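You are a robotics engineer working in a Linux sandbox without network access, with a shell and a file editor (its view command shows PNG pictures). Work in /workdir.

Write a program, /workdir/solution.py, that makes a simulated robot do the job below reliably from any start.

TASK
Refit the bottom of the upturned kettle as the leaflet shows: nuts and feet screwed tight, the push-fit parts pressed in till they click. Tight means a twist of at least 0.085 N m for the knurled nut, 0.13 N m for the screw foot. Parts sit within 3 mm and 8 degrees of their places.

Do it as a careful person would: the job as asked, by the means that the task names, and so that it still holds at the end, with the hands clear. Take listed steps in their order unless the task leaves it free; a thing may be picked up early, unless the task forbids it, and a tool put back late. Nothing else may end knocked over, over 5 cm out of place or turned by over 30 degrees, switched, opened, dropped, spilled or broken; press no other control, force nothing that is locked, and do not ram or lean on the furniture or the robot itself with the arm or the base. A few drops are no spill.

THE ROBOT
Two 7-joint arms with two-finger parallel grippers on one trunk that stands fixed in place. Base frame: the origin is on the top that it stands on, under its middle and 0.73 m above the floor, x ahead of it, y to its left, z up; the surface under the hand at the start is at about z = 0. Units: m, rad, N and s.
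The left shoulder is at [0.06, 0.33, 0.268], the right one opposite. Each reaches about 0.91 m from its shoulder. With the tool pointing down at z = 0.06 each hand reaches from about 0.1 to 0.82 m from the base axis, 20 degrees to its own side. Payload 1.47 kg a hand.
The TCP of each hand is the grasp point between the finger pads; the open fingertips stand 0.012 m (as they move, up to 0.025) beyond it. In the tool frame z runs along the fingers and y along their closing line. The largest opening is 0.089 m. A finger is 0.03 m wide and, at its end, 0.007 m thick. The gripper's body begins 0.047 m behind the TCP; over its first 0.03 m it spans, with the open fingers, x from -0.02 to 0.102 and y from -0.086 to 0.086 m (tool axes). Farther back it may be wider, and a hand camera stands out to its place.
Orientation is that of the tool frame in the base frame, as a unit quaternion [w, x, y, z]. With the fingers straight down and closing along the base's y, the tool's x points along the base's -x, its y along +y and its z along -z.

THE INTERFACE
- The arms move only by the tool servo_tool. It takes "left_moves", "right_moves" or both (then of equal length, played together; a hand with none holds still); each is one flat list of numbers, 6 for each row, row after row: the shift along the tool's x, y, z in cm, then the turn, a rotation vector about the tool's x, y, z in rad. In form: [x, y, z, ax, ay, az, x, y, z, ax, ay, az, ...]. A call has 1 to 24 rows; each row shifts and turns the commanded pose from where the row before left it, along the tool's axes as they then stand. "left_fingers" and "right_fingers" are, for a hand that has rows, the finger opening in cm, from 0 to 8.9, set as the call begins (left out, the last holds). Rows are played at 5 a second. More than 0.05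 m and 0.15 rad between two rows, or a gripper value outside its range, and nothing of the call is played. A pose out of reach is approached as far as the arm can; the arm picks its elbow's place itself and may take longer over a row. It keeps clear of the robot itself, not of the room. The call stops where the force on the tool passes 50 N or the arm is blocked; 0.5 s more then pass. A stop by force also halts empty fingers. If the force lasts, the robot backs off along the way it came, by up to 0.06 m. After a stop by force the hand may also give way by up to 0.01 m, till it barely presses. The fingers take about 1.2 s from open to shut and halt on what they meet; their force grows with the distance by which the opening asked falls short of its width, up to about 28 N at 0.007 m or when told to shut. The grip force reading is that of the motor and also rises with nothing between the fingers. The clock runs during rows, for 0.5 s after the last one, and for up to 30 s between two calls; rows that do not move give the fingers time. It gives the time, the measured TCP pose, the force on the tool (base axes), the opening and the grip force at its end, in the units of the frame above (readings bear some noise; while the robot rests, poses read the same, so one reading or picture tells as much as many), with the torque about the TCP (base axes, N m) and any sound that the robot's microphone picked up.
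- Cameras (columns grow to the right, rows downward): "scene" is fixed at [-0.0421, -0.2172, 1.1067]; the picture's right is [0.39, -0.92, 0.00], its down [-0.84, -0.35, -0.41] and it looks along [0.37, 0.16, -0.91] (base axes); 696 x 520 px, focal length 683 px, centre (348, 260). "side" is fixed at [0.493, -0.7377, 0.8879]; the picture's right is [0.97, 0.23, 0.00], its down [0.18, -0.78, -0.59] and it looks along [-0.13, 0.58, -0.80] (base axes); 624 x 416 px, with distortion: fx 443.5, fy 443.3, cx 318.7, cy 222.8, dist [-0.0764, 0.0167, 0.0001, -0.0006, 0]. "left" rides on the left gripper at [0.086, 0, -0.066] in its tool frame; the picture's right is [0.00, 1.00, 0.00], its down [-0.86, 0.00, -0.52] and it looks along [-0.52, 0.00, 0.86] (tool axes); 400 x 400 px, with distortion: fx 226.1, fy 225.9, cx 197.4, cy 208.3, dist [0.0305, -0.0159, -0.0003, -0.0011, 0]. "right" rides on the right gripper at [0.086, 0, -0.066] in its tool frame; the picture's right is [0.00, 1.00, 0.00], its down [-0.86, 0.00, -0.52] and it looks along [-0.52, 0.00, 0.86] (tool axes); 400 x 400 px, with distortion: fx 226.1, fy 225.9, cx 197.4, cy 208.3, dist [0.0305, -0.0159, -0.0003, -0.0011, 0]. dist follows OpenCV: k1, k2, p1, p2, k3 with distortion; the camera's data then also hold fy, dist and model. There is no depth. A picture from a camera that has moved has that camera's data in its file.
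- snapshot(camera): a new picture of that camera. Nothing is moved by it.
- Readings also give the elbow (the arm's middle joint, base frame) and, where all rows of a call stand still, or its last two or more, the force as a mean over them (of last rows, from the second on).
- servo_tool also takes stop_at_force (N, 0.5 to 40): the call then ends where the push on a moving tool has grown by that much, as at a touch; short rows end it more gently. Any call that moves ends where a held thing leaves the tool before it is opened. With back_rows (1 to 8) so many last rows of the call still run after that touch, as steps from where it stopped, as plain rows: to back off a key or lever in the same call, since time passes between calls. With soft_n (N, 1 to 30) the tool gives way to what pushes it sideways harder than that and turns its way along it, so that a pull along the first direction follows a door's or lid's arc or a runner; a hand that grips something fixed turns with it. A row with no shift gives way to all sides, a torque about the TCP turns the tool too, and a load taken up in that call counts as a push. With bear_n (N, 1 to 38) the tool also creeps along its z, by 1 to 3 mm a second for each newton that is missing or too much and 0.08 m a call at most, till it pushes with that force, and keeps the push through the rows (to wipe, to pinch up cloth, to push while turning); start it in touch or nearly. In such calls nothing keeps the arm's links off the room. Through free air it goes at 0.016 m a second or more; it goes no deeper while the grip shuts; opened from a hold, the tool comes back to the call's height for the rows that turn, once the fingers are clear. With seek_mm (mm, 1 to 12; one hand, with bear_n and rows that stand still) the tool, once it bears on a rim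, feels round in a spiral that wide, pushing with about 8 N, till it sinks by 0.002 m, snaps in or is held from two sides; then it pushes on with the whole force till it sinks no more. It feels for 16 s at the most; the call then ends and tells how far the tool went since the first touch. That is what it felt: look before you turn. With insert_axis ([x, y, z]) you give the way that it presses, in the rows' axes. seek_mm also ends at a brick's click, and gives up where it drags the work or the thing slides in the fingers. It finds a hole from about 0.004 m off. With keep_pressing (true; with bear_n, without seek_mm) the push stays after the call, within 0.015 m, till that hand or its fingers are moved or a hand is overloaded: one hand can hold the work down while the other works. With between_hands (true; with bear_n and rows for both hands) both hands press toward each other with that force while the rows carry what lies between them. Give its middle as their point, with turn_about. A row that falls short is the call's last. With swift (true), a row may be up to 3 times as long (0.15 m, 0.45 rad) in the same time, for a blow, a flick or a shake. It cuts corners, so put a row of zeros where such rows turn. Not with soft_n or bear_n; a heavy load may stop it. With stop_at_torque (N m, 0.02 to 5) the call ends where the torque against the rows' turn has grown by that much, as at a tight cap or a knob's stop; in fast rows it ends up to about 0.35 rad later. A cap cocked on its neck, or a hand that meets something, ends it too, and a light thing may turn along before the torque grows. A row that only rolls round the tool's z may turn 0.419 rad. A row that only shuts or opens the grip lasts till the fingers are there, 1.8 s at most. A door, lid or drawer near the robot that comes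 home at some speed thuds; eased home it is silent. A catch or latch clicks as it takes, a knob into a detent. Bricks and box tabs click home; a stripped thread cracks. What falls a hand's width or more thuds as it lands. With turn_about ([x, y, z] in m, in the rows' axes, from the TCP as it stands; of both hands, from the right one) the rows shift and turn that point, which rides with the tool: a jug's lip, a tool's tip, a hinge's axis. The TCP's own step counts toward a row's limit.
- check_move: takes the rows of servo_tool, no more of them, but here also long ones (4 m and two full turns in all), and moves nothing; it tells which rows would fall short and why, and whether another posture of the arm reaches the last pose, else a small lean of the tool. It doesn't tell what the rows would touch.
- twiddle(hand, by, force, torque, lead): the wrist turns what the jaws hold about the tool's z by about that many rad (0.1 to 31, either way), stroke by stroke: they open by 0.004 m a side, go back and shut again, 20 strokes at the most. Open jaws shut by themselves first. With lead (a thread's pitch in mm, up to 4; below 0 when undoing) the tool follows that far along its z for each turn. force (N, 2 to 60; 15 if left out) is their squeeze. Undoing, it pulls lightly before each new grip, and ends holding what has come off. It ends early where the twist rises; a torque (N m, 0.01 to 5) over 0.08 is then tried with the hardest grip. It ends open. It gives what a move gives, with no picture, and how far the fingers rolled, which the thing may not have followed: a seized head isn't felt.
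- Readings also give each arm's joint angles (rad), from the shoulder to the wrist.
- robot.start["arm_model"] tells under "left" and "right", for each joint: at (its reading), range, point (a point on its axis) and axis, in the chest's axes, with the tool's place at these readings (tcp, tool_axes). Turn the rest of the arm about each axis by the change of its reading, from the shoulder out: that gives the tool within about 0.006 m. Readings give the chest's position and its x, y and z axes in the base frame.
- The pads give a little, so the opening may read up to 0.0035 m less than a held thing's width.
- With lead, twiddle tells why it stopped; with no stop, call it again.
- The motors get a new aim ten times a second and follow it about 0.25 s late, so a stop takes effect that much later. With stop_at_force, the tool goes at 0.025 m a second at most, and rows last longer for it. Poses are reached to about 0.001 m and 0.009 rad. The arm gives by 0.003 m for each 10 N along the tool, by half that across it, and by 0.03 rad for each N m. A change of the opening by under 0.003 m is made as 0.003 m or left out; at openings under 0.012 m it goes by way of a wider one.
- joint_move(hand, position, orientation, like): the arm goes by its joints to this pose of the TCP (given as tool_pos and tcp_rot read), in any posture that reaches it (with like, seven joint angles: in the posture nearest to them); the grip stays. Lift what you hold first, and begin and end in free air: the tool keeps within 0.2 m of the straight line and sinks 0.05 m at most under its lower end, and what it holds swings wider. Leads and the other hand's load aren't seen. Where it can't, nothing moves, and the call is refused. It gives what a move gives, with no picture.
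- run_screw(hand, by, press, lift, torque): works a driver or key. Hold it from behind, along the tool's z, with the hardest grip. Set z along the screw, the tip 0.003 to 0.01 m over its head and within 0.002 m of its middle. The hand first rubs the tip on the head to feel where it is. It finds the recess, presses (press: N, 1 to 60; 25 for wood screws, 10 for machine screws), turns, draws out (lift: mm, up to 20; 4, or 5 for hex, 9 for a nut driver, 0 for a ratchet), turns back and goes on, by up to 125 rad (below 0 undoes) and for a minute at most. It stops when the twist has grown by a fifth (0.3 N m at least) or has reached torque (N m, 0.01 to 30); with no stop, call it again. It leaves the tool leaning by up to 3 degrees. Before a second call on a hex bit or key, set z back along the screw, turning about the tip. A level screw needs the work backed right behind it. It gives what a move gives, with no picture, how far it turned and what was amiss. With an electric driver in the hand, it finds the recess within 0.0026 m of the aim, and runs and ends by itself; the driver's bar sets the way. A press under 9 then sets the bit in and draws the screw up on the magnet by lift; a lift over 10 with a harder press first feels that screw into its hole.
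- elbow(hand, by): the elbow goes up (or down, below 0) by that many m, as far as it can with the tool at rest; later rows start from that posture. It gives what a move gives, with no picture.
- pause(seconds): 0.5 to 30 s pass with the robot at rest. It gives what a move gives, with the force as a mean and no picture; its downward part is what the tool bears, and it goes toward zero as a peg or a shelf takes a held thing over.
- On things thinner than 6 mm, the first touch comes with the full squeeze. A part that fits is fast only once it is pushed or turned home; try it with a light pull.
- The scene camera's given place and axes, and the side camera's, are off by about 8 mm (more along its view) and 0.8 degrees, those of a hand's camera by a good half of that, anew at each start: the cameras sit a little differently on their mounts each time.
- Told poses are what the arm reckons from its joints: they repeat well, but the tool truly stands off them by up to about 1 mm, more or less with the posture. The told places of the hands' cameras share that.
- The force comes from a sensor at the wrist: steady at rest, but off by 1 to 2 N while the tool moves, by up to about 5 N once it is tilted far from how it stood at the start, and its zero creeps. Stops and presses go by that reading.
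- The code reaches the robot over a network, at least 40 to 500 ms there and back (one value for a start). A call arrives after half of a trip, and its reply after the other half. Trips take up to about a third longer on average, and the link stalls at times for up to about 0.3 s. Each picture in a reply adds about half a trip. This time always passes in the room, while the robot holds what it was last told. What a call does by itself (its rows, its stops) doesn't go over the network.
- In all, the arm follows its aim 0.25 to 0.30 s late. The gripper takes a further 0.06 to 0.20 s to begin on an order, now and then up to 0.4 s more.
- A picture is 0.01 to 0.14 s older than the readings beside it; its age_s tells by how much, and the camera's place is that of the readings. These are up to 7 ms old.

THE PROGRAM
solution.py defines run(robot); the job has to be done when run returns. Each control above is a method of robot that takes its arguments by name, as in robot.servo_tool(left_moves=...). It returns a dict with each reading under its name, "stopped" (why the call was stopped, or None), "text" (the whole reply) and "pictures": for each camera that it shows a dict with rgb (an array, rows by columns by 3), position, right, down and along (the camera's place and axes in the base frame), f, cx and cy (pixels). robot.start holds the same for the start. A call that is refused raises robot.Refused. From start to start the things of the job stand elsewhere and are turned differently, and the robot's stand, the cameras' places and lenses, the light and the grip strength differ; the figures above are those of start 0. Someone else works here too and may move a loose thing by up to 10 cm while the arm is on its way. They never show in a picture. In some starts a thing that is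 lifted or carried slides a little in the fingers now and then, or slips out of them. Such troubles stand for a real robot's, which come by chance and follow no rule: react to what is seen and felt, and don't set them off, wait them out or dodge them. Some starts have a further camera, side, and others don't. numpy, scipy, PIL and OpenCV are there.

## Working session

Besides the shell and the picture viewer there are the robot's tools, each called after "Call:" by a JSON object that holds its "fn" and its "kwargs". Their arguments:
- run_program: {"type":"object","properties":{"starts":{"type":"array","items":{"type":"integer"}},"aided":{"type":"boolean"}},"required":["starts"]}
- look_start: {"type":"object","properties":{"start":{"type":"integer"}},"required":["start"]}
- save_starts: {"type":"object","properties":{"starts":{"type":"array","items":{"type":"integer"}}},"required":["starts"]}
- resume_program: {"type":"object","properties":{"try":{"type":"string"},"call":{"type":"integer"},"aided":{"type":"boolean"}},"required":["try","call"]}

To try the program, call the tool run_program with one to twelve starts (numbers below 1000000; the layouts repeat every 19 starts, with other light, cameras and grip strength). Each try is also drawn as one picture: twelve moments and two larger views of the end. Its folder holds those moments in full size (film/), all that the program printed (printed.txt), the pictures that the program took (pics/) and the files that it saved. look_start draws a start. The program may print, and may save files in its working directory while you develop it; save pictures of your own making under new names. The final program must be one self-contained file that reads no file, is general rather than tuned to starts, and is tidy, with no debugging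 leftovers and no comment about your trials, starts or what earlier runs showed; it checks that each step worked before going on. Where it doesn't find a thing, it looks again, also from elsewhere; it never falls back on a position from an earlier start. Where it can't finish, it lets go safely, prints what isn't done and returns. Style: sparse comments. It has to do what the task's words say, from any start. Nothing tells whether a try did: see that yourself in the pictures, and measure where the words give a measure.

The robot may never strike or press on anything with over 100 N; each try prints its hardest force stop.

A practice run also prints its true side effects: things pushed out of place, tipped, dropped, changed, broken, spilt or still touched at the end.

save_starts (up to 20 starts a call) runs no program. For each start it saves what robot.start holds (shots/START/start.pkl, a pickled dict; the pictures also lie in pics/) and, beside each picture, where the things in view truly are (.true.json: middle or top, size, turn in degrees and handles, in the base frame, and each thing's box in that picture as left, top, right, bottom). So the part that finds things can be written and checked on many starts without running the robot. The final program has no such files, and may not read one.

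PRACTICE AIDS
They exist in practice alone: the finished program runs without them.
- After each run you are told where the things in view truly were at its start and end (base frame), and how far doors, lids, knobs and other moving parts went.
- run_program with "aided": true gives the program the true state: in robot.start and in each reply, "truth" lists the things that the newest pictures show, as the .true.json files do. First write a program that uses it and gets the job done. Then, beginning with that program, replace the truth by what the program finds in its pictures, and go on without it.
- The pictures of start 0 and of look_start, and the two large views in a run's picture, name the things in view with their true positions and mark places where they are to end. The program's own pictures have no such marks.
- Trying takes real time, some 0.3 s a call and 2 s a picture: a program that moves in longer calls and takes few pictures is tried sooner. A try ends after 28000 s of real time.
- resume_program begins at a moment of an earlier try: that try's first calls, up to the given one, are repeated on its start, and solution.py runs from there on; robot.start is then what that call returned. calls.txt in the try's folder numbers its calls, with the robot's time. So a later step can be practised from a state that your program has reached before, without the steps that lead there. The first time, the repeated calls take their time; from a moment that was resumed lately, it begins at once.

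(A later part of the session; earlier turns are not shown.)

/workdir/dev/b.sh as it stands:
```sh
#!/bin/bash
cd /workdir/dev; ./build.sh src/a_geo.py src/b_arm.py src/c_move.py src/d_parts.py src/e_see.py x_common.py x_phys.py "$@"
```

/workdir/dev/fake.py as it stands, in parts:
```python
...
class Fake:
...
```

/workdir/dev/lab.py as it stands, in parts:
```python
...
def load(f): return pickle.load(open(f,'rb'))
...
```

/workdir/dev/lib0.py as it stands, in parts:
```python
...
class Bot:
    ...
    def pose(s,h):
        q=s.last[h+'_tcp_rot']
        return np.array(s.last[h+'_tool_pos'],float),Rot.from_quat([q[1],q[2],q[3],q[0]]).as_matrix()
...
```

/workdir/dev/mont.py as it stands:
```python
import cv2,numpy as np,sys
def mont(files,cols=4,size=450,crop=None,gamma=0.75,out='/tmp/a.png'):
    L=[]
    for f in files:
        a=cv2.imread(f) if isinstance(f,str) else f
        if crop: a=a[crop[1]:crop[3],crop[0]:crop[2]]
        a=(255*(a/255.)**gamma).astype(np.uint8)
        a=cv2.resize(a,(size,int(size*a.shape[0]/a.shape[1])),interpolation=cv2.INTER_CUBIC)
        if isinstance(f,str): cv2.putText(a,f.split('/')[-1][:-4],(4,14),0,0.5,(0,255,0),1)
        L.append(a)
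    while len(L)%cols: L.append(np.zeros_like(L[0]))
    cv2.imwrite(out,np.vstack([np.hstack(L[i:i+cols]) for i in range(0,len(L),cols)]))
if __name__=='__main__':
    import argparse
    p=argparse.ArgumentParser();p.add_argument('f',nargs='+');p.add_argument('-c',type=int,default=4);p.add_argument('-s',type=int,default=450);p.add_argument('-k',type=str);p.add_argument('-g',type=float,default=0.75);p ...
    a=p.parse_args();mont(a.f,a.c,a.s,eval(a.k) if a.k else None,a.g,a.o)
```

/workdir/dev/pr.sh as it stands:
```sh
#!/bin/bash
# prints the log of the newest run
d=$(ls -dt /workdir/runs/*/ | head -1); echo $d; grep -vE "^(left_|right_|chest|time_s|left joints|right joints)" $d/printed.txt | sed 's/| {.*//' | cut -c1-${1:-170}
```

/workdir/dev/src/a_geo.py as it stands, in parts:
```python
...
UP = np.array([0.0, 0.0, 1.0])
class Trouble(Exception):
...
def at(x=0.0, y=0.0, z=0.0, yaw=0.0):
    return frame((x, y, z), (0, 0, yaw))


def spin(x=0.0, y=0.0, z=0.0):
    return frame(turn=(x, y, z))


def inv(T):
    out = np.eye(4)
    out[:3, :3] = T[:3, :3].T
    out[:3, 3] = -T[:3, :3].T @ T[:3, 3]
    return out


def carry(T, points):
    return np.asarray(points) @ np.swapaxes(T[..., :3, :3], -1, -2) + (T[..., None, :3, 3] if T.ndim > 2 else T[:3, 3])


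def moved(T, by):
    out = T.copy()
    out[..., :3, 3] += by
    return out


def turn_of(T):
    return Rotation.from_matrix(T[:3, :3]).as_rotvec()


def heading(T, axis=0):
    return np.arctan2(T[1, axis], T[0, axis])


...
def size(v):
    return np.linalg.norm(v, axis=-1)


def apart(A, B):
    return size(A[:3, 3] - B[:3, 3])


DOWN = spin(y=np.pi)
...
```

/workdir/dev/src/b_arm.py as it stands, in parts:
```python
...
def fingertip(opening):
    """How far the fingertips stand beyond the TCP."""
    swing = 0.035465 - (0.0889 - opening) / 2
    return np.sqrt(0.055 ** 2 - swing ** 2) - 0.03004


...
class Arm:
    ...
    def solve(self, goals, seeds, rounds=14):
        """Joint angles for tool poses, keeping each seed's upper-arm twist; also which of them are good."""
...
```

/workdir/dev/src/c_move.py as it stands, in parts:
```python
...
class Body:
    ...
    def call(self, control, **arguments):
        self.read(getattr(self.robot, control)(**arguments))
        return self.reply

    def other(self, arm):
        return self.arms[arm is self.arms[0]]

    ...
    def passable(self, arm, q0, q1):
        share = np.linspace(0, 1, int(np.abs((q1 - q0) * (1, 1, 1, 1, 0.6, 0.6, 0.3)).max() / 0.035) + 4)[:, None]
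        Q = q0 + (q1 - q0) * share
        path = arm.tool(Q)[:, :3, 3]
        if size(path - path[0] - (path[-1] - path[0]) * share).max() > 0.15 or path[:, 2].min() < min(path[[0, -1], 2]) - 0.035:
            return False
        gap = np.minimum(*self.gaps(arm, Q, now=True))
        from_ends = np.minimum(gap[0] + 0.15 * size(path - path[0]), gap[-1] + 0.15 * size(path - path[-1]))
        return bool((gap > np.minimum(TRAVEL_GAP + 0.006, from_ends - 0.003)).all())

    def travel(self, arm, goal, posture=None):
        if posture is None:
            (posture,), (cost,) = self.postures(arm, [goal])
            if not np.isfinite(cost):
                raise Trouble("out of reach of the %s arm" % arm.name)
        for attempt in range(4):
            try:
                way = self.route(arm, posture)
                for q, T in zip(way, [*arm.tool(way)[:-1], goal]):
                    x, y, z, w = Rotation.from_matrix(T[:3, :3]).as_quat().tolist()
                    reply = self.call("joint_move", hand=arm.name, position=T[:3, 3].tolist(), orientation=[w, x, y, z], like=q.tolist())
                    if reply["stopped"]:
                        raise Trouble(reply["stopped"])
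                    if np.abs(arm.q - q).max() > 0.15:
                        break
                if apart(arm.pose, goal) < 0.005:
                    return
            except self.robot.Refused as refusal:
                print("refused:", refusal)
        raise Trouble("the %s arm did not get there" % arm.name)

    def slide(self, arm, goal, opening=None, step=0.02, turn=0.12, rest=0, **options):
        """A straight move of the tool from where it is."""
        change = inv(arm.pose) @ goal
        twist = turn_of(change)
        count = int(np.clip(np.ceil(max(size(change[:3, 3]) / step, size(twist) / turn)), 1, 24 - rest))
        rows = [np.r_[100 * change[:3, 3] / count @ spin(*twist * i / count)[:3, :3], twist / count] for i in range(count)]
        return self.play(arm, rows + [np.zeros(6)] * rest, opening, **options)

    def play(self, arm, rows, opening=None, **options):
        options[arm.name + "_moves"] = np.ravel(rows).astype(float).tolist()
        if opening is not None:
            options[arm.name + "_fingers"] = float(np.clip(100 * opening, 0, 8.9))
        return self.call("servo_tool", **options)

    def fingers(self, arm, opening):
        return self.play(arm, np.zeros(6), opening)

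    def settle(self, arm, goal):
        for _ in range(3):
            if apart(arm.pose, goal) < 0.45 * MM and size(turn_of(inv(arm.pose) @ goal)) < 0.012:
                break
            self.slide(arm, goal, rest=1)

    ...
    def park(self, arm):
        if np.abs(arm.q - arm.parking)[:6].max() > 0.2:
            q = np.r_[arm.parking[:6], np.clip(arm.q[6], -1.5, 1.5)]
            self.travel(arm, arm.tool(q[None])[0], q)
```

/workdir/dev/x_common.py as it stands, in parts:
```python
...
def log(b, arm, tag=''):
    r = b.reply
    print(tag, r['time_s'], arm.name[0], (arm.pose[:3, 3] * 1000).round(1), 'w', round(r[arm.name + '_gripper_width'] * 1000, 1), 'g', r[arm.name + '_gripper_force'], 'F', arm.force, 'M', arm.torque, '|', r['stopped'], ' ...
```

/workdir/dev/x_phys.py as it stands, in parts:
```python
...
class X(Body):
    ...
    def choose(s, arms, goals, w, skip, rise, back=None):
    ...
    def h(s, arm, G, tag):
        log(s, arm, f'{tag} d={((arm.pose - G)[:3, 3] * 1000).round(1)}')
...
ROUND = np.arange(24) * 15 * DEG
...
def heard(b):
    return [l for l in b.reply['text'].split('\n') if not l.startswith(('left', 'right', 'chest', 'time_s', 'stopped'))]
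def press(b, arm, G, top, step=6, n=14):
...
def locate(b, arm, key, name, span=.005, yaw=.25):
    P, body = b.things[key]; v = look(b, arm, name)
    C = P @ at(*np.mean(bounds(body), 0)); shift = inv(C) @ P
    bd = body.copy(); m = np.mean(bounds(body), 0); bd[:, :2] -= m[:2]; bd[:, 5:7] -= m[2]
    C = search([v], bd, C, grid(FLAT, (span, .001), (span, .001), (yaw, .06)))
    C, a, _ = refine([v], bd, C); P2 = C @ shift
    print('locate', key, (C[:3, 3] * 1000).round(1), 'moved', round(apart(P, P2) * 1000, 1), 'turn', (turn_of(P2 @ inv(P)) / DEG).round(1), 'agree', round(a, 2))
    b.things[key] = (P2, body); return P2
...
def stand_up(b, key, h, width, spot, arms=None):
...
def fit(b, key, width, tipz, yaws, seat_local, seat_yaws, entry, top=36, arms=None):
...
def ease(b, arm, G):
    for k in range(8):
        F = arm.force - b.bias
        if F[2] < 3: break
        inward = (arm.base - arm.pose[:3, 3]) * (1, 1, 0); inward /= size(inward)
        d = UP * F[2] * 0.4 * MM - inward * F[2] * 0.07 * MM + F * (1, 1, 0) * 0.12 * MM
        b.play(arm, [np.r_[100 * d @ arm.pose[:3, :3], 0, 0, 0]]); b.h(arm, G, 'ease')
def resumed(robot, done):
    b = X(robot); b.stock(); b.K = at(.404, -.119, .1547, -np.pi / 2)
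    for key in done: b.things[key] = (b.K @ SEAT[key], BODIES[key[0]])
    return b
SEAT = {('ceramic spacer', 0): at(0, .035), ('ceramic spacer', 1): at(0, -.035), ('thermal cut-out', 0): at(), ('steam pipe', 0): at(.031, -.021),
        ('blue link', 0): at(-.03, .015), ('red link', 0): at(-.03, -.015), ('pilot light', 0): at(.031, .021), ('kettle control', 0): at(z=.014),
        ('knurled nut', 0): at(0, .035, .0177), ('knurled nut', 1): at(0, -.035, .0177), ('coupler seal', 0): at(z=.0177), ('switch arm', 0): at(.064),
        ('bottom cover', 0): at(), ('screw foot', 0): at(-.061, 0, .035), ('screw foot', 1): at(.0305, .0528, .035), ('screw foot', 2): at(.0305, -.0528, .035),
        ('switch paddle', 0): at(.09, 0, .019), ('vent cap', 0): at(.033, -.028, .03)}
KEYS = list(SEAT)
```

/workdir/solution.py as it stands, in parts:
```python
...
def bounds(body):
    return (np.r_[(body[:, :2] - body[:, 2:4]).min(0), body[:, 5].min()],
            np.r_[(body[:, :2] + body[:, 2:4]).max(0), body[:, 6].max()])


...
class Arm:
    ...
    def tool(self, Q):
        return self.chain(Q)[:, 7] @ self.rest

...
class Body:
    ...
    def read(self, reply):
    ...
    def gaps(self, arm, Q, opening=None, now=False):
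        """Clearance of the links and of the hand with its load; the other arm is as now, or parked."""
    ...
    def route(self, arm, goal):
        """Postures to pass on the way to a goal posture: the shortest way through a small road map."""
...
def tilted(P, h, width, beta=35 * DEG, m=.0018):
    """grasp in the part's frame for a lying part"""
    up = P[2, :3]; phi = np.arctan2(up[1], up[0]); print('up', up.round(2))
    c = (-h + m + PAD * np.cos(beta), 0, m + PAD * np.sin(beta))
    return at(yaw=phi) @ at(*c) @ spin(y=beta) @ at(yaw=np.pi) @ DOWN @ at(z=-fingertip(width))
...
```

```bash
cd /workdir && dev/pr.sh 150 | head -50; python3 dev/mont.py runs/010_start0/s1_{look,near,grip,lift,hover,touch,open,stand}.png runs/010_start0/p2_{grip,high,hover2,pressed}.png -c 4 -s 450
```

```text
/workdir/runs/010_start0/
up [0. 1. 0.]
choose right 0.33 gap 18.6
tool axes [[-0.48  0.31  0.82]
 [ 0.54  0.84 -0.  ]
 [-0.69  0.45 -0.57]]
locate ('blue link', 0) [329.2 298.    6. ] moved 0.3 turn [ 0.   0.  -0.3] agree 0.83
locate ('blue link', 0) [328.8 298.2   6. ] moved 0.5 turn [-0.   0.  -0.4] agree 0.75
at d=[0.4 0.2 0.5] 181.1 r [345.5 287.5  29.3] w 26.3 g 0.2 F [-0.3  0.   0.2] M [-0.02 -0.02 -0.03] | None 
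at d=[0.1 0.1 0.1] 182.1 r [345.2 287.4  28.9] w 26.3 g 0.1 F [-0.1 -0.1  0.1] M [ 0.    0.   -0.03] | None 
grip 183.4 r [345.2 287.3  28.8] w 14.1 g 28.0 F [-0.1 -0.2  0.1] M [ 0.02  0.01 -0.04] | None 
choose right 0.23 gap 12.0
hover d=[ 0.1 -0.4  6.1] 195.6 r [352.1 263.7  37.3] w 14.1 g 28.2 F [ 0.1 -0.1 -0.1] M [ 0.01  0.02 -0.01] | None 
touch d=[-0.1 -0.1 -0.8] 198.8 r [351.9 264.   30.4] w 14.1 g 27.3 F [-0.1 -0.2  0.5] M [-0.01  0.    0.  ] | stopped in row 5 (right hand): the force
open d=[-0.1  0.  -0.9] 201.3 r [351.9 264.1  30.3] w 28.1 g 0.0 F [0.1 0.  0. ] M [ 0.    0.02 -0.01] | None 
locate ('blue link', 0) [331.1 269.6  11.5] moved 1.2 turn [0.  0.  3.3] agree 0.65
TRUE {'name': 'blue link', 'centre': [0.33, 0.27, 0.012], 'size': [0.014, 0.012, 0.023], 'yaw': -105.0, 'tilt': 0, 'foot_top_z': [0.0, 0.023]}
choose right 0.13 gap 48.3
at 215.4 r [331.4 269.5  35.7] w 24.1 g 0.0 F [ 0.2 -0.1 -0.3] M [0.01 0.04 0.  ] | None 
 err [ 0.3  -0.12 -0.18]
grip 216.8 r [331.4 269.6  35.8] w 12.6 g 28.1 F [ 0.2  0.  -0.1] M [0.   0.04 0.  ] | None 
lift 219.3 r [331.1 269.1  80.1] w 12.6 g 28.0 F [ 0.3  0.  -0.4] M [0.   0.05 0.  ] | None 
choose right 0.85 gap 4.3
hover 228.8 r [419.6 -88.9 203.3] w 11.8 g 27.8 F [ 0.2  0.  -0.3] M [-0.01  0.04  0.  ] | None 
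kettle [ 404.  -119.5  154.7] -89.8 0.58
hover d=[-0.7  0.5  7.5] 234.9 r [418.5 -88.9 198. ] w 11.8 g 27.8 F [ 0.  -0.1 -0.3] M [0.   0.01 0.01] | None 
down d=[-0.3  0.1  0.8] 237.9 r [418.9 -89.3 191.3] w 11.8 g 27.9 F [-0.6 -0.1  0.3] M [0.01 0.06 0.01] | stopped in row 4 (right hand): the force on 
press d=[-0.2  0.2  0.6] 238.7 r [419.  -89.2 191.1] w 11.8 g 27.9 F [-2.4  0.7  3.7] M [0.01 0.09 0.  ] | None 
press d=[-0.4  0.2  0.6] 239.5 r [418.8 -89.2 191.1] w 11.8 g 27.8 F [-0.7 -0.5  4.8] M [0.   0.06 0.  ] | None 
press d=[-0.3  0.2  0.5] 240.3 r [418.9 -89.2 191. ] w 11.8 g 28.2 F [-2.5  0.   8.3] M [0.   0.13 0.  ] | None 
press d=[-0.4  0.2  0.5] 241.2 r [418.8 -89.2 191. ] w 11.8 g 28.1 F [-2.3 -0.2 11.1] M [0.02 0.1  0.  ] | None 
press d=[-0.5  0.4  0.4] 242.0 r [418.7 -89.  190.9] w 11.8 g 28.0 F [-1.  -1.5 14. ] M [-0.04  0.1   0.  ] | None 
press d=[-0.4  0.4  0.3] 242.8 r [418.8 -89.  190.8] w 11.8 g 28.3 F [-2.2 -0.7 15.8] M [-0.01  0.11  0.  ] | None 
press d=[-0.4  0.3 -0. ] 243.6 r [418.8 -89.1 190.5] w 11.8 g 27.6 F [-1.8 -0.8 18.1] M [-0.01  0.09  0.  ] | None 
press d=[-0.8  0.2 -0.8] 244.5 r [418.4 -89.2 189.7] w 11.8 g 27.8 F [-2.6 -1.3 20.5] M [-0.05  0.14 -0.01] | None 
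   HEARD ['heard: snap']
press d=[-0.9  0.1 -0.8] 245.3 r [418.3 -89.3 189.7] w 11.8 g 28.1 F [-2.  -1.5 23.2] M [-0.05  0.17  0.02] | None 
press d=[-0.9  0.1 -0.8] 246.1 r [418.3 -89.3 189.7] w 11.8 g 27.8 F [-2.  -1.6 26.1] M [-0.08  0.13  0.03] | None 
press d=[-0.9  0.1 -0.9] 246.9 r [418.3 -89.3 189.6] w 11.8 g 28.3 F [-2.6 -2.1 27.6] M [-0.09  0.14  0.06] | None 
press d=[-0.9  0.2 -0.9] 247.8 r [418.3 -89.2 189.6] w 11.8 g 27.8 F [-2.2 -2.1 30.4] M [-0.1   0.13  0.06] | None 
press d=[-0.9  0.1 -1. ] 248.6 r [418.3 -89.3 189.5] w 11.8 g 27.2 F [-2.  -0.7 32.7] M [-0.04  0.14  0.03] | None 
press d=[-0.9  0.1 -1.1] 249.4 r [418.3 -89.3 189.4] w 11.8 g 27.6 F [-1.9 -0.7 32.6] M [0.   0.12 0.04] | None 
press d=[-0.9  0.1 -1.1] 250.2 r [418.3 -89.3 189.4] w 11.8 g 27.6 F [-0.3  0.  33.4] M [-0.01  0.12  0.04] | None 
press d=[-0.9  0.1 -1.2] 251.1 r [418.3 -89.3 189.3] w 11.8 g 27.6 F [-1.  -0.3 35.1] M [-0.07  0.11  0.02] | None 
{'name': 'blue link', 'centre': [0.419, -0.089, 0.166], 'size': [0.014, 0.012, 0.023], 'yaw': -90.0, 'tilt': 1, 'foot_top_z': [0.154, 0.177]}
ease d=[-1.   0.1 -1.2] 253.4 r [418.2 -89.3 189.3] w 11.8 g 27.9 F [ 4.3  2.7 12.5] M [ 0.08 -0.03  0.04] | None 
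ease d=[-1.3 -0.1 -1.2] 254.2 r [417.9 -89.5 189.3] w 11.8 g 28.1 F [3.3 2.7 5.4] M [ 0.11 -0.08  0.06] | None 
ease d=[-1.7 -0.6 -1.3] 255.0 r [417.5 -90.  189.2] w 11.8 g 28.3 F [2.9 1.2 1.3] M [ 0.06 -0.13  0.06] | None 
TRUE {'name': 'blue link', 'centre': [0.418, -0.09, 0.166], 'size': [0.014, 0.012, 0.023], 'yaw': -89.0, 'tilt': 0, 'foot_top_z': [0.154, 0.177]} seat
```

View /tmp/a.png

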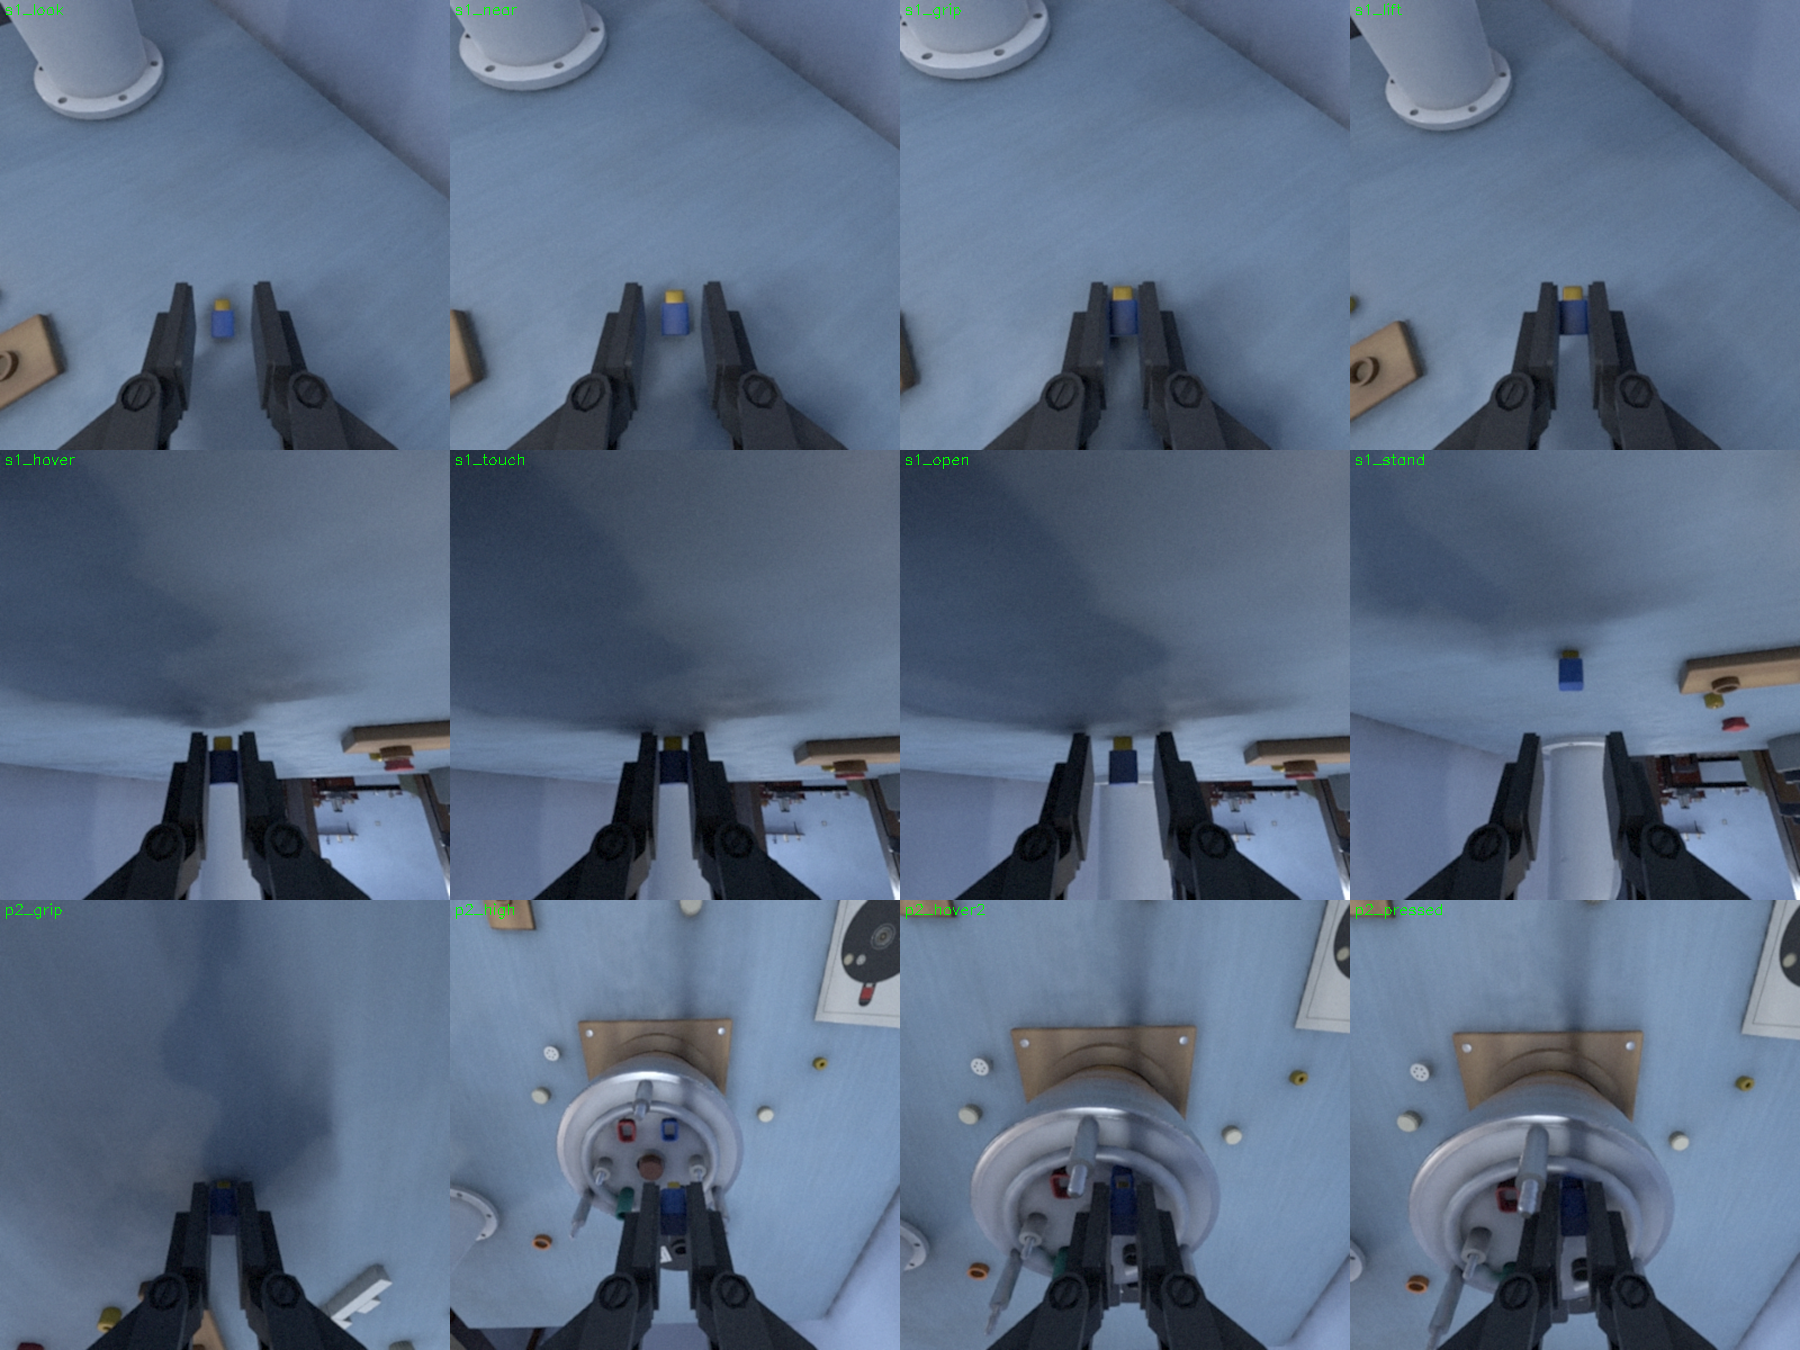

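```bash
cd /workdir && tail -1 runs/010_start0/calls.txt && cat > dev/x5.py <<'EOF'

def run(robot):
    b = resumed(robot, KEYS[:5]); arm = b.arms[1]
    key = ('red link', 0)
    stand_up(b, key, .006, .014, (.33, .27))
    fit(b, key, .014, .014, [np.pi / 2, -np.pi / 2], SEAT[key], [0, np.pi], .005, top=24)
    key = ('pilot light', 0)
    stand_up(b, key, .006, .012, (.2, -.16))
    fit(b, key, .012, .012, ROUND, SEAT[key], ROUND, .006, top=26)
    key = ('steam pipe', 0); P = b.K @ SEAT[key]
    arm, G, H, Q = b.choose(b.arms, [P @ at(z=.016 + fingertip(.012), yaw=y) @ DOWN for y in ROUND], .022, key, .05)
    b.park(b.other(arm)); b.fingers(arm, .022); b.travel(arm, H, Q); b.slide(arm, G, rest=1); b.settle(arm, G); b.bias = arm.force; b.fingers(arm, 0)
    press(b, arm, G, 38, n=20); ease(b, arm, G)
    for k in range(5): b.play(arm, [0, 0, -.15, 0, 0, 0]); b.h(arm, G, 'pull'); print(heard(b))
    press(b, arm, G, 15, n=20); ease(b, arm, G)
    b.fingers(arm, .022); b.slide(arm, H)
    key = ('kettle control', 0)
    fit(b, key, .021, .016, ROUND, SEAT[key], [0, np.pi], .010, top=12)
EOF
dev/b.sh x5.py; python3 dev/fake.py 2>&1 | grep -E "choose|Error|Trouble|moves" | cut -c1-150
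```

```text
249 259.2 s snapshot
892 /workdir/solution.py
choose left 2.15 gap 2.8
choose left 0.2 gap 43.3
choose right 0.25 gap 42.5
choose right 0.18 gap 7.2
choose left inf gap -0.1
    S={};exec(open('/workdir/solution.py').read(),S);f=Fake(S,0);t=time.time();S['run'](f);print(f.n,'moves',time.time()-t)
  File "<string>", line 759, in choose
Trouble: no grasp
```

```bash
cd /workdir && cat >> dev/x_phys.py <<'EOF'
def relocate(b, key, width, h, spot, turn):
    P, body = b.things[key]; C = carry(P, (0, 0, .015)); a = heading(P, 2); w = width + .012
    arm, G, H, Q = b.choose(b.arms, [at(C[0], C[1], .0018 + fingertip(width), a + y) @ DOWN for y in (0, np.pi)], w, key, .04)
    b.park(b.other(arm)); b.fingers(arm, w); b.travel(arm, H, Q); b.n += 1; g = inv(P) @ G
    P = locate(b, arm, key, f'r{b.n}_look'); G = P @ g
    b.slide(arm, G, step=.01, rest=1); b.settle(arm, G); b.fingers(arm, 0); log(b, arm, 'grip'); b.slide(arm, H); b.things.pop(key)
    G2 = at(*spot) @ spin(z=turn - a) @ at(-C[0], -C[1]) @ G
    b.travel(arm, moved(G2, UP * .04)); b.slide(arm, moved(G2, UP * .004)); b.slide(arm, G2, step=.003, stop_at_force=3); b.h(arm, G2, 'down'); b.fingers(arm, w)
    b.slide(arm, moved(G2, UP * .04)); b.things[key] = (G2 @ inv(g), body); locate(b, arm, key, f'r{b.n}_after')
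EOF
sed -i "s/^    stand_up(b, key, .006, .012, (.2, -.16))/    relocate(b, key, .012, .006, (.2, -.18), 60 * DEG); stand_up(b, key, .006, .012, (.2, -.18))/" dev/x5.py; dev/b.sh x5.py; python3 dev/fake.py 2>&1 | grep -E "choose|Error|Trouble|moves" | cut -c1-150
```

```text
901 /workdir/solution.py
choose left 2.15 gap 2.8
choose left 0.2 gap 43.3
choose right 0.25 gap 42.5
choose right 0.18 gap 7.2
choose left 0.66 gap 15.9
choose left inf gap -26.3
    S={};exec(open('/workdir/solution.py').read(),S);f=Fake(S,0);t=time.time();S['run'](f);print(f.n,'moves',time.time()-t)
  File "<string>", line 759, in choose
Trouble: no grasp
```

```bash
cd /workdir && sed -i "s/relocate(b, key, .012, .006, (.2, -.18), 60 \* DEG); stand_up(b, key, .006, .012, (.2, -.18))/relocate(b, key, .012, .006, (.33, .26), -30 * DEG); stand_up(b, key, .006, .012, (.33, .27))/" dev/x5.py; dev/b.sh x5.py; python3 dev/fake.py 2>&1 | grep -E "choose|Error|Trouble|moves" | cut -c1-150
```

```text
901 /workdir/solution.py
choose left 2.15 gap 2.8
choose left 0.2 gap 43.3
choose right 0.25 gap 42.5
choose right 0.18 gap 7.2
choose left 0.66 gap 15.9
choose left 0.38 gap 15.4
choose left 0.23 gap 29.0
choose right 0.25 gap 46.4
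choose right 0.32 gap 5.7
choose right 0.02 gap 8.2
choose right 0.18 gap 54.0
choose right 0.16 gap 12.2
195 moves 3.5497353076934814
```

Call:
{"fn": "resume_program", "kwargs": {"try": "010_start0", "call": 249, "aided": true}}

```text
start 0: the program crashed; ended at 279 s after 19 calls; force stops 0; side effects: kb link0 is still touched; picture: runs/011_start0/film.png
truly, at the start (base frame, m): thermal cut-out middle [0.341, 0.034, 0.007], turned 96.0 degrees; kettle control middle [0.505, 0.136, 0.015], turned -36.0 degrees; ceramic spacer middle [0.23, 0.23, 0.007], turned 144.0 degrees; ceramic spacer middle [0.296, -0.007, 0.007], turned 106.0 degrees; steam pipe middle [0.4, 0.036, 0.013], turned -5.0 degrees; coupler seal middle [0.18, -0.408, 0.006], turned -16.0 degrees; bottom cover middle [0.434, -0.388, 0.022], turned 106.0 degrees; knurled nut middle [0.601, -0.087, 0.006], turned -82.0 degrees; knurled nut middle [0.229, 0.173, 0.006], turned 2.0 degrees; red link middle [0.459, 0.261, 0.006], turned 6.0 degrees; blue link middle [0.329, 0.298, 0.006], turned 57.0 degrees; pilot light middle [0.111, -0.103, 0.006], turned 177.0 degrees; switch arm middle [0.394, 0.155, 0.005], turned -126.0 degrees; switch paddle middle [0.14, 0.134, 0.006], turned 155.0 degrees; screw foot middle [0.442, 0.061, 0.007], turned 136.0 degrees; screw foot middle [0.546, -0.153, 0.007], turned -35.0 degrees
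truly, at the end (base frame, m): thermal cut-out middle [0.404, -0.12, 0.161], turned 82.0 degrees; kettle control middle [0.505, 0.136, 0.015], turned -36.0 degrees; ceramic spacer middle [0.438, -0.119, 0.161], turned 128.0 degrees; ceramic spacer middle [0.368, -0.12, 0.161], turned 113.0 degrees; steam pipe middle [0.382, -0.151, 0.167], turned -20.0 degrees; coupler seal middle [0.18, -0.408, 0.006], turned -16.0 degrees; bottom cover middle [0.434, -0.388, 0.022], turned 106.0 degrees; knurled nut middle [0.601, -0.087, 0.006], turned -82.0 degrees; knurled nut middle [0.229, 0.173, 0.006], turned 2.0 degrees; red link middle [0.459, 0.261, 0.057], turned 7.0 degrees; blue link middle [0.418, -0.09, 0.166], turned -89.0 degrees; pilot light middle [0.111, -0.103, 0.006], turned 177.0 degrees; switch arm middle [0.394, 0.155, 0.005], turned -126.0 degrees; switch paddle middle [0.14, 0.134, 0.006], turned 155.0 degrees; screw foot middle [0.442, 0.061, 0.007], turned 136.0 degrees; screw foot middle [0.546, -0.153, 0.007], turned -35.0 degrees
up [0. 1. 0.]
choose left 2.12 gap 2.8
tool axes [[-0.05  0.57  0.82]
 [ 1.    0.09 -0.  ]
 [-0.07  0.82 -0.57]]
locate ('red link', 0) [458.5 260.5   6. ] moved 0.7 turn [-0.  -0.   1.6] agree 0.82
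locate ('red link', 0) [458.5 261.2   6. ] moved 0.6 turn [ 0.  -0.   0.1] agree 0.8
at d=[ 0.3 -0.2  0. ] 272.8 l [461.1 241.5  28.8] w 28.1 g 0.0 F [-0.2  0.1  0.6] M [-0.06 -0.02 -0.02] | None | {"left joints allow a turn about the tool's z of": [5.934, -1.571]}
at d=[ 0.3 -0.2  0. ] 272.8 l [461.1 241.5  28.8] w 28.1 g 0.0 F [-0.2  0.1  0.6] M [-0.06 -0.02 -0.02] | None | {"left joints allow a turn about the tool's z of": [5.934, -1.571]}
grip 274.2 l [461.  241.6  28.7] w 14.1 g 27.7 F [ 0.  -0.2  0.5] M [-0.03 -0.01  0.  ] | None | {"left joints allow a turn about the tool's z of": [5.934, -1.571]}
choose left 0.2 gap 43.2
refused: it found no way there; nothing moved
refused: it found no way there; nothing moved
refused: it found no way there; nothing moved
refused: it found no way there; nothing moved
Traceback (most recent call last):
  File "solution.py", line 888, in run
    stand_up(b, key, .006, .014, (.33, .27))
    ~~~~~~~~^^^^^^^^^^^^^^^^^^^^^^^^^^^^^^^^
  File "solution.py", line 840, in stand_up
    b.travel(arm, H, Q); shot(b, arm, f's{b.n}_high')
    ~~~~~~~~^^^^^^^^^^^
  File "solution.py", line 397, in travel
    raise Trouble("the %s arm did not get there" % arm.name)
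<run_path>.Trouble: the left arm did not get there
```

```bash
cd /workdir && dev/pr.sh 135 | sed 's/ M \[.*//' | head -150
```

```text
/workdir/runs/011_start0/
up [0. 1. 0.]
choose left 2.12 gap 2.8
tool axes [[-0.05  0.57  0.82]
 [ 1.    0.09 -0.  ]
 [-0.07  0.82 -0.57]]
locate ('red link', 0) [458.5 260.5   6. ] moved 0.7 turn [-0.  -0.   1.6] agree 0.82
locate ('red link', 0) [458.5 261.2   6. ] moved 0.6 turn [ 0.  -0.   0.1] agree 0.8
at d=[ 0.3 -0.2  0. ] 272.8 l [461.1 241.5  28.8] w 28.1 g 0.0 F [-0.2  0.1  0.6]
at d=[ 0.3 -0.2  0. ] 272.8 l [461.1 241.5  28.8] w 28.1 g 0.0 F [-0.2  0.1  0.6]
grip 274.2 l [461.  241.6  28.7] w 14.1 g 27.7 F [ 0.  -0.2  0.5]
choose left 0.2 gap 43.2
refused: it found no way there; nothing moved
refused: it found no way there; nothing moved
refused: it found no way there; nothing moved
refused: it found no way there; nothing moved
Traceback (most recent call last):
  File "solution.py", line 888, in run
    stand_up(b, key, .006, .014, (.33, .27))
    ~~~~~~~~^^^^^^^^^^^^^^^^^^^^^^^^^^^^^^^^
  File "solution.py", line 840, in stand_up
    b.travel(arm, H, Q); shot(b, arm, f's{b.n}_high')
    ~~~~~~~~^^^^^^^^^^^
  File "solution.py", line 397, in travel
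    raise Trouble("the %s arm did not get there" % arm.name)
<run_path>.Trouble: the left arm did not get there
```

```bash
cd /workdir && cat > /tmp/t.py <<'EOF'
import sys; sys.path.insert(0,'/workdir/dev')
import os; os.chdir('/tmp/fake')
from fake import *
S={};exec(open('/workdir/solution.py').read(),S);globals().update({k:v for k,v in S.items() if not k.startswith('__')})
f=Fake(S,0); p=pickle.load(open('/workdir/runs/011_start0/s1_lift.pkl','rb')); f.st.update(p['state']); f.start=dict(f.start,**p['state'])
b=resumed(f,KEYS[:5]); arm=b.arms[0]; key=('red link',0); P,body=b.things.pop(key); g=tilted(P,.006,.014); grip=inv(g)
arm.load = np.r_[carry(grip, np.mean(bounds(body), 0)), .014][None]
_, G, H, Q = b.choose([arm], [at(.33,.27, 0, y) @ inv(grip) for y in ROUND], .028, None, .05)
np.set_printoptions(precision=2,suppress=True)
print(arm.q,arm.low,arm.high)
for k in range(3):
    w=b.route(arm,Q); print(w, arm.tool(w)[:,:3,3])
    Qs=arm.q+(w[0]-arm.q)*np.linspace(0,1,8)[:,None]; print(arm.tool(Qs)[:,:3,3].T, b.gaps(arm,Qs,now=True))
EOF
python3 /tmp/t.py; cat runs/011_start0/calls.txt | tail -8
```

```text
up [0. 1. 0.]
choose left 0.2 gap 43.3
[ 0.94  0.55 -0.39  1.98 -0.53  1.35  2.53] [-3.05 -2.02 -3.05 -0.05 -3.05 -1.66 -3.05] [3.05 2.06 3.05 3.16 3.05 3.11 3.05]
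[[ 0.23  0.18  0.    2.29 -0.02  1.28 -0.02]] [[0.35 0.26 0.08]]
[[0.46 0.44 0.42 0.4  0.39 0.37 0.36 0.35]
 [0.24 0.25 0.26 0.27 0.27 0.27 0.27 0.26]
 [0.08 0.07 0.07 0.07 0.07 0.07 0.08 0.08]] (array([0.06, 0.06, 0.06, 0.06, 0.06, 0.06, 0.06, 0.06]), array([0.04, 0.03, 0.03, 0.03, 0.03, 0.04, 0.04, 0.05]))
[[ 0.23  0.18  0.    2.29 -0.02  1.28 -0.02]] [[0.35 0.26 0.08]]
[[0.46 0.44 0.42 0.4  0.39 0.37 0.36 0.35]
 [0.24 0.25 0.26 0.27 0.27 0.27 0.27 0.26]
 [0.08 0.07 0.07 0.07 0.07 0.07 0.08 0.08]] (array([0.06, 0.06, 0.06, 0.06, 0.06, 0.06, 0.06, 0.06]), array([0.04, 0.03, 0.03, 0.03, 0.03, 0.04, 0.04, 0.05]))
[[ 0.23  0.18  0.    2.29 -0.02  1.28 -0.02]] [[0.35 0.26 0.08]]
[[0.46 0.44 0.42 0.4  0.39 0.37 0.36 0.35]
 [0.24 0.25 0.26 0.27 0.27 0.27 0.27 0.26]
 [0.08 0.07 0.07 0.07 0.07 0.07 0.08 0.08]] (array([0.06, 0.06, 0.06, 0.06, 0.06, 0.06, 0.06, 0.06]), array([0.04, 0.03, 0.03, 0.03, 0.03, 0.04, 0.04, 0.05]))
257 271.2 s snapshot
258 272.8 s servo_tool
259 274.2 s servo_tool
260 275.3 s pause
261 275.5 s snapshot
262 276.7 s servo_tool
263 277.9 s pause
264 278.0 s snapshot
```

```bash
cd /workdir && cat > dev/x6.py <<'EOF'

def jm(b, arm, q, tag):
    T = arm.tool(np.array([q]))[0]; x, y, z, w = Rotation.from_matrix(T[:3, :3]).as_quat().tolist()
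    try:
        b.call("joint_move", hand=arm.name, position=T[:3, 3].tolist(), orientation=[w, x, y, z], like=list(map(float, q))); print(tag, 'ok', T[:3, 3].round(3), (arm.q - q).round(2), b.reply['time_s']); return True
    except b.robot.Refused as e: print(tag, 'refused', T[:3, 3].round(3), e)
def run(robot):
    b = resumed(robot, KEYS[:5]); arm = b.arms[0]
    q0 = arm.q.copy(); q1 = np.array([0.23, 0.18, 0., 2.29, -0.02, 1.28, -0.02])
    for s in (1, .9, .75, .5, .3, .1):
        if jm(b, arm, q0 + (q1 - q0) * s, f's={s}'):
            jm(b, arm, q1, ' on'); jm(b, arm, q0, ' back')
    up = lambda q, h: arm.solve(moved(arm.tool(q[None]), UP * h), q[None])[0][0]
    for h in (.02, .05):
        if jm(b, arm, up(q1, h), f'h={h}'): jm(b, arm, q1, ' on'); jm(b, arm, q0, ' back')
EOF
dev/b.sh x6.py
```

```text
898 /workdir/solution.py
```

Call:
{"fn": "resume_program", "kwargs": {"try": "011_start0", "call": 263}}

```text
start 0: the program ran to its end; ended at 308 s after 22 calls; force stops 0; side effects: kb link0 is still touched; picture: runs/012_start0/film.png
truly, at the start (base frame, m): thermal cut-out middle [0.341, 0.034, 0.007], turned 96.0 degrees; kettle control middle [0.505, 0.136, 0.015], turned -36.0 degrees; ceramic spacer middle [0.23, 0.23, 0.007], turned 144.0 degrees; ceramic spacer middle [0.296, -0.007, 0.007], turned 106.0 degrees; steam pipe middle [0.4, 0.036, 0.013], turned -5.0 degrees; coupler seal middle [0.18, -0.408, 0.006], turned -16.0 degrees; bottom cover middle [0.434, -0.388, 0.022], turned 106.0 degrees; knurled nut middle [0.601, -0.087, 0.006], turned -82.0 degrees; knurled nut middle [0.229, 0.173, 0.006], turned 2.0 degrees; red link middle [0.459, 0.261, 0.006], turned 6.0 degrees; blue link middle [0.329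, 0.298, 0.006], turned 57.0 degrees; pilot light middle [0.111, -0.103, 0.006], turned 177.0 degrees; switch arm middle [0.394, 0.155, 0.005], turned -126.0 degrees; switch paddle middle [0.14, 0.134, 0.006], turned 155.0 degrees; screw foot middle [0.442, 0.061, 0.007], turned 136.0 degrees; screw foot middle [0.546, -0.153, 0.007], turned -35.0 degrees
truly, at the end (base frame, m): thermal cut-out middle [0.404, -0.12, 0.161], turned 82.0 degrees; kettle control middle [0.505, 0.136, 0.015], turned -36.0 degrees; ceramic spacer middle [0.438, -0.119, 0.161], turned 128.0 degrees; ceramic spacer middle [0.368, -0.12, 0.161], turned 113.0 degrees; steam pipe middle [0.382, -0.151, 0.167], turned -20.0 degrees; coupler seal middle [0.18, -0.408, 0.006], turned -16.0 degrees; bottom cover middle [0.434, -0.388, 0.022], turned 106.0 degrees; knurled nut middle [0.601, -0.087, 0.006], turned -82.0 degrees; knurled nut middle [0.229, 0.173, 0.006], turned 2.0 degrees; red link middle [0.331, 0.272, 0.061], turned -105.0 degrees; blue link middle [0.418, -0.09, 0.166], turned -89.0 degrees; pilot light middle [0.111, -0.103, 0.006], turned 177.0 degrees; switch arm middle [0.394, 0.155, 0.005], turned -126.0 degrees; switch paddle middle [0.14, 0.134, 0.006], turned 155.0 degrees; screw foot middle [0.442, 0.061, 0.007], turned 136.0 degrees; screw foot middle [0.546, -0.153, 0.007], turned -35.0 degrees
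s=1 refused [0.353 0.266 0.081] it found no way there; nothing moved
s=0.9 ok [0.36  0.267 0.077] [ 0.01  0.   -0.01 -0.    0.    0.    0.  ] 281.6
 on ok [0.353 0.266 0.081] [ 0.04 -0.   -0.04  0.    0.01 -0.   -0.  ] 282.8
 back refused [0.462 0.242 0.079] it found no way there; nothing moved
s=0.75 ok [0.372 0.268 0.072] [-0.03  0.    0.03 -0.01 -0.01  0.01  0.01] 284.4
 on ok [0.353 0.266 0.081] [ 0.03 -0.   -0.03  0.    0.01 -0.   -0.01] 286.0
 back refused [0.462 0.242 0.079] it found no way there; nothing moved
s=0.5 ok [0.397 0.267 0.067] [-0.04 -0.    0.04  0.   -0.01 -0.    0.01] 288.3
 on ok [0.353 0.266 0.081] [-0.01 -0.    0.    0.    0.   -0.    0.  ] 290.6
 back refused [0.462 0.242 0.079] it found no way there; nothing moved
s=0.3 ok [0.421 0.262 0.068] [-0.01 -0.    0.01  0.   -0.   -0.    0.  ] 293.5
 on ok [0.353 0.266 0.081] [ 0.05  0.   -0.05 -0.    0.01  0.   -0.01] 296.4
 back refused [0.462 0.242 0.079] it found no way there; nothing moved
s=0.1 ok [0.448 0.251 0.074] [-0.01  0.    0.01 -0.01 -0.    0.01  0.  ] 300.1
 on ok [0.353 0.266 0.081] [ 0.02 -0.   -0.02  0.    0.   -0.   -0.  ] 303.8
 back refused [0.462 0.242 0.079] it found no way there; nothing moved
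h=0.02 ok [0.353 0.266 0.101] [ 0.02 -0.   -0.02  0.    0.   -0.   -0.  ] 304.8
 on ok [0.353 0.266 0.081] [ 0.02 -0.   -0.02  0.    0.   -0.   -0.  ] 305.7
 back refused [0.462 0.242 0.079] it found no way there; nothing moved
h=0.05 ok [0.353 0.266 0.131] [ 0.02  0.   -0.02 -0.    0.   -0.   -0.  ] 306.8
 on ok [0.353 0.266 0.081] [ 0.02  0.   -0.02 -0.    0.    0.   -0.  ] 307.8
 back refused [0.462 0.242 0.079] it found no way there; nothing moved
```

```bash
cd /workdir && python3 - <<'EOF'
import re
f='dev/src/c_move.py'; s=open(f).read()
s=s.replace("""        if size(path - path[0] - (path[-1] - path[0]) * share).max() > 0.15 or path[:, 2].min() < min(path[[0, -1], 2]) - 0.035:
            return False""","""        lower = min(path[[0, -1], 2])
        if size(path - path[0] - (path[-1] - path[0]) * share).max() > 0.15 or path[:, 2].min() < lower - np.clip(lower - 0.15, 0.006, 0.035):
            return False""")
old=s[s.index("        for attempt in range(4):"):s.index("    def slide(self")]
new='''        for _ in range(5):
            way = self.route(arm, posture)
            for q, T in zip(way, [*arm.tool(way)[:-1], goal]):
                if not self.swing(arm, q, T) or np.abs(arm.q - q).max() > 0.2:
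                    break
            if apart(arm.pose, goal) < 0.005 and size(turn_of(inv(arm.pose) @ goal)) < 0.05:
                return
        raise Trouble("the %s arm did not get there" % arm.name)

    def swing(self, arm, q, pose, halvings=2):
        x, y, z, w = Rotation.from_matrix(pose[:3, :3]).as_quat().tolist()
        try:
            reply = self.call("joint_move", hand=arm.name, position=pose[:3, 3].tolist(), orientation=[w, x, y, z], like=q.tolist())
        except self.robot.Refused:
            middle = (arm.q + q) / 2
            return halvings and self.swing(arm, middle, arm.tool(middle[None])[0], halvings - 1) and self.swing(arm, q, pose, halvings - 1)
        if reply["stopped"]:
            raise Trouble(reply["stopped"])
        return True

'''
s=s.replace(old,new); open(f,'w').write(s)
EOF
dev/b.sh x5.py
```

```text
906 /workdir/solution.py
```

Call:
{"fn": "resume_program", "kwargs": {"try": "010_start0", "call": 249, "aided": true}}

```text
start 0: the program ran to its end; ended at 547 s after 287 calls; force stops 0; side effects: none; picture: runs/013_start0/film.png
truly, at the start (base frame, m): thermal cut-out middle [0.341, 0.034, 0.007], turned 96.0 degrees; kettle control middle [0.505, 0.136, 0.015], turned -36.0 degrees; ceramic spacer middle [0.23, 0.23, 0.007], turned 144.0 degrees; ceramic spacer middle [0.296, -0.007, 0.007], turned 106.0 degrees; steam pipe middle [0.4, 0.036, 0.013], turned -5.0 degrees; coupler seal middle [0.18, -0.408, 0.006], turned -16.0 degrees; bottom cover middle [0.434, -0.388, 0.022], turned 106.0 degrees; knurled nut middle [0.601, -0.087, 0.006], turned -82.0 degrees; knurled nut middle [0.229, 0.173, 0.006], turned 2.0 degrees; red link middle [0.459, 0.261, 0.006], turned 6.0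 degrees; blue link middle [0.329, 0.298, 0.006], turned 57.0 degrees; pilot light middle [0.111, -0.103, 0.006], turned 177.0 degrees; switch arm middle [0.394, 0.155, 0.005], turned -126.0 degrees; switch paddle middle [0.14, 0.134, 0.006], turned 155.0 degrees; screw foot middle [0.442, 0.061, 0.007], turned 136.0 degrees; screw foot middle [0.546, -0.153, 0.007], turned -35.0 degrees
truly, at the end (base frame, m): thermal cut-out middle [0.404, -0.121, 0.161], turned 82.0 degrees; kettle control middle [0.404, -0.122, 0.183], turned -89.0 degrees; ceramic spacer middle [0.438, -0.121, 0.161], turned 129.0 degrees; ceramic spacer middle [0.369, -0.122, 0.161], turned 113.0 degrees; steam pipe middle [0.383, -0.152, 0.173], turned -19.0 degrees; coupler seal middle [0.18, -0.408, 0.006], turned -16.0 degrees; bottom cover middle [0.434, -0.388, 0.022], turned 106.0 degrees; knurled nut middle [0.601, -0.087, 0.006], turned -82.0 degrees; knurled nut middle [0.229, 0.173, 0.006], turned 2.0 degrees; red link middle [0.389, -0.092, 0.167], turned -87.0 degrees; blue link middle [0.418, -0.091, 0.166], turned -89.0 degrees; pilot light middle [0.425, -0.152, 0.166], turned -42.0 degrees; switch arm middle [0.394, 0.155, 0.005], turned -126.0 degrees; switch paddle middle [0.14, 0.134, 0.006], turned 155.0 degrees; screw foot middle [0.442, 0.061, 0.007], turned 136.0 degrees; screw foot middle [0.546, -0.153, 0.007], turned -35.0 degrees
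0.  ] | None | {"right joints allow a turn about the tool's z of": [2.443, -4.363]}
lift 518.6 r [504.4 135.1  86.1] w 21.8 g 28.2 F [ 0.2 -0.1 -1.2] M [0.   0.06 0.  ] | None | {"right joints allow a turn about the tool's z of": [2.443, -4.363]}
choose right 0.16 gap 6.9
hover 528.4 r [ 402.7 -120.6  227.1] w 21.8 g 27.6 F [ 0.  -0.3 -1.1] M [0.03 0.02 0.  ] | None | {"right joints allow a turn about the tool's z of": [1.571, -4.712]}
kettle [ 403.6 -121.6  154.7] -89.2 0.59
hover d=[ 0.3 -0.  13.3] 532.2 r [ 403.9 -121.4  222.7] w 21.8 g 28.7 F [ 0.1  0.  -1. ] M [-0.02  0.03  0.  ] | None | {"right joints allow a turn about the tool's z of": [1.571, -4.712]}
down d=[ 0.6  0.1 -0.5] 535.4 r [ 404.2 -121.3  208.9] w 21.8 g 27.9 F [-0.8 -0.3  2.5] M [-0.05 -0.02 -0.01] | None | {"right joints allow a turn about the tool's z of": [1.571, -4.712]}
press d=[ 0.5  0.1 -0.6] 536.2 r [ 404.1 -121.3  208.8] w 21.8 g 28.0 F [-0.5 -0.7  4.5] M [ 0.  -0.1  0. ] | None | {"right joints allow a turn about the tool's z of": [1.571, -4.712]}
press d=[ 0.4  0.1 -0.7] 537.0 r [ 404.  -121.3  208.7] w 21.8 g 27.7 F [ 0.4 -0.4  7.4] M [-0.02 -0.04  0.01] | None | {"right joints allow a turn about the tool's z of": [1.571, -4.712]}
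press d=[ 0.4  0.1 -0.7] 537.9 r [ 404.  -121.3  208.7] w 21.8 g 28.0 F [-0.3 -0.7  9.3] M [-0.05 -0.02  0.01] | None | {"right joints allow a turn about the tool's z of": [1.571, -4.712]}
press d=[ 0.4  0.1 -0.7] 538.7 r [ 404.  -121.3  208.7] w 21.8 g 27.8 F [-0.1 -0.7  9.3] M [-0.03  0.01  0.  ] | None | {"right joints allow a turn about the tool's z of": [1.571, -4.712]}
press d=[ 0.5  0.2 -0.7] 539.5 r [ 404.1 -121.2  208.7] w 21.8 g 28.0 F [-0.9 -1.3 11.1] M [-0.04  0.06  0.  ] | None | {"right joints allow a turn about the tool's z of": [1.571, -4.712]}
{'name': 'kettle control', 'centre': [0.404, -0.121, 0.182], 'size': [0.028, 0.086, 0.029], 'yaw': -89.0, 'tilt': 0, 'foot_top_z': [0.168, 0.197]}
ease d=[ 0.3  0.2 -0.6] 541.9 r [ 403.9 -121.2  208.8] w 21.8 g 27.7 F [0.7 0.  2.9] M [ 0.01 -0.07  0.  ] | None | {"right joints allow a turn about the tool's z of": [1.571, -4.712]}
ease d=[ 0.  -0.2 -0.6] 542.7 r [ 403.6 -121.6  208.8] w 21.8 g 27.9 F [0.9 0.1 1.8] M [ 0.02 -0.14  0.01] | None | {"right joints allow a turn about the tool's z of": [1.571, -4.712]}
TRUE {'name': 'kettle control', 'centre': [0.404, -0.122, 0.183], 'size': [0.028, 0.086, 0.029], 'yaw': -89.0, 'tilt': 0, 'foot_top_z': [0.168, 0.197]} seat [ 0.4036 -0.1216  0.1687]
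```

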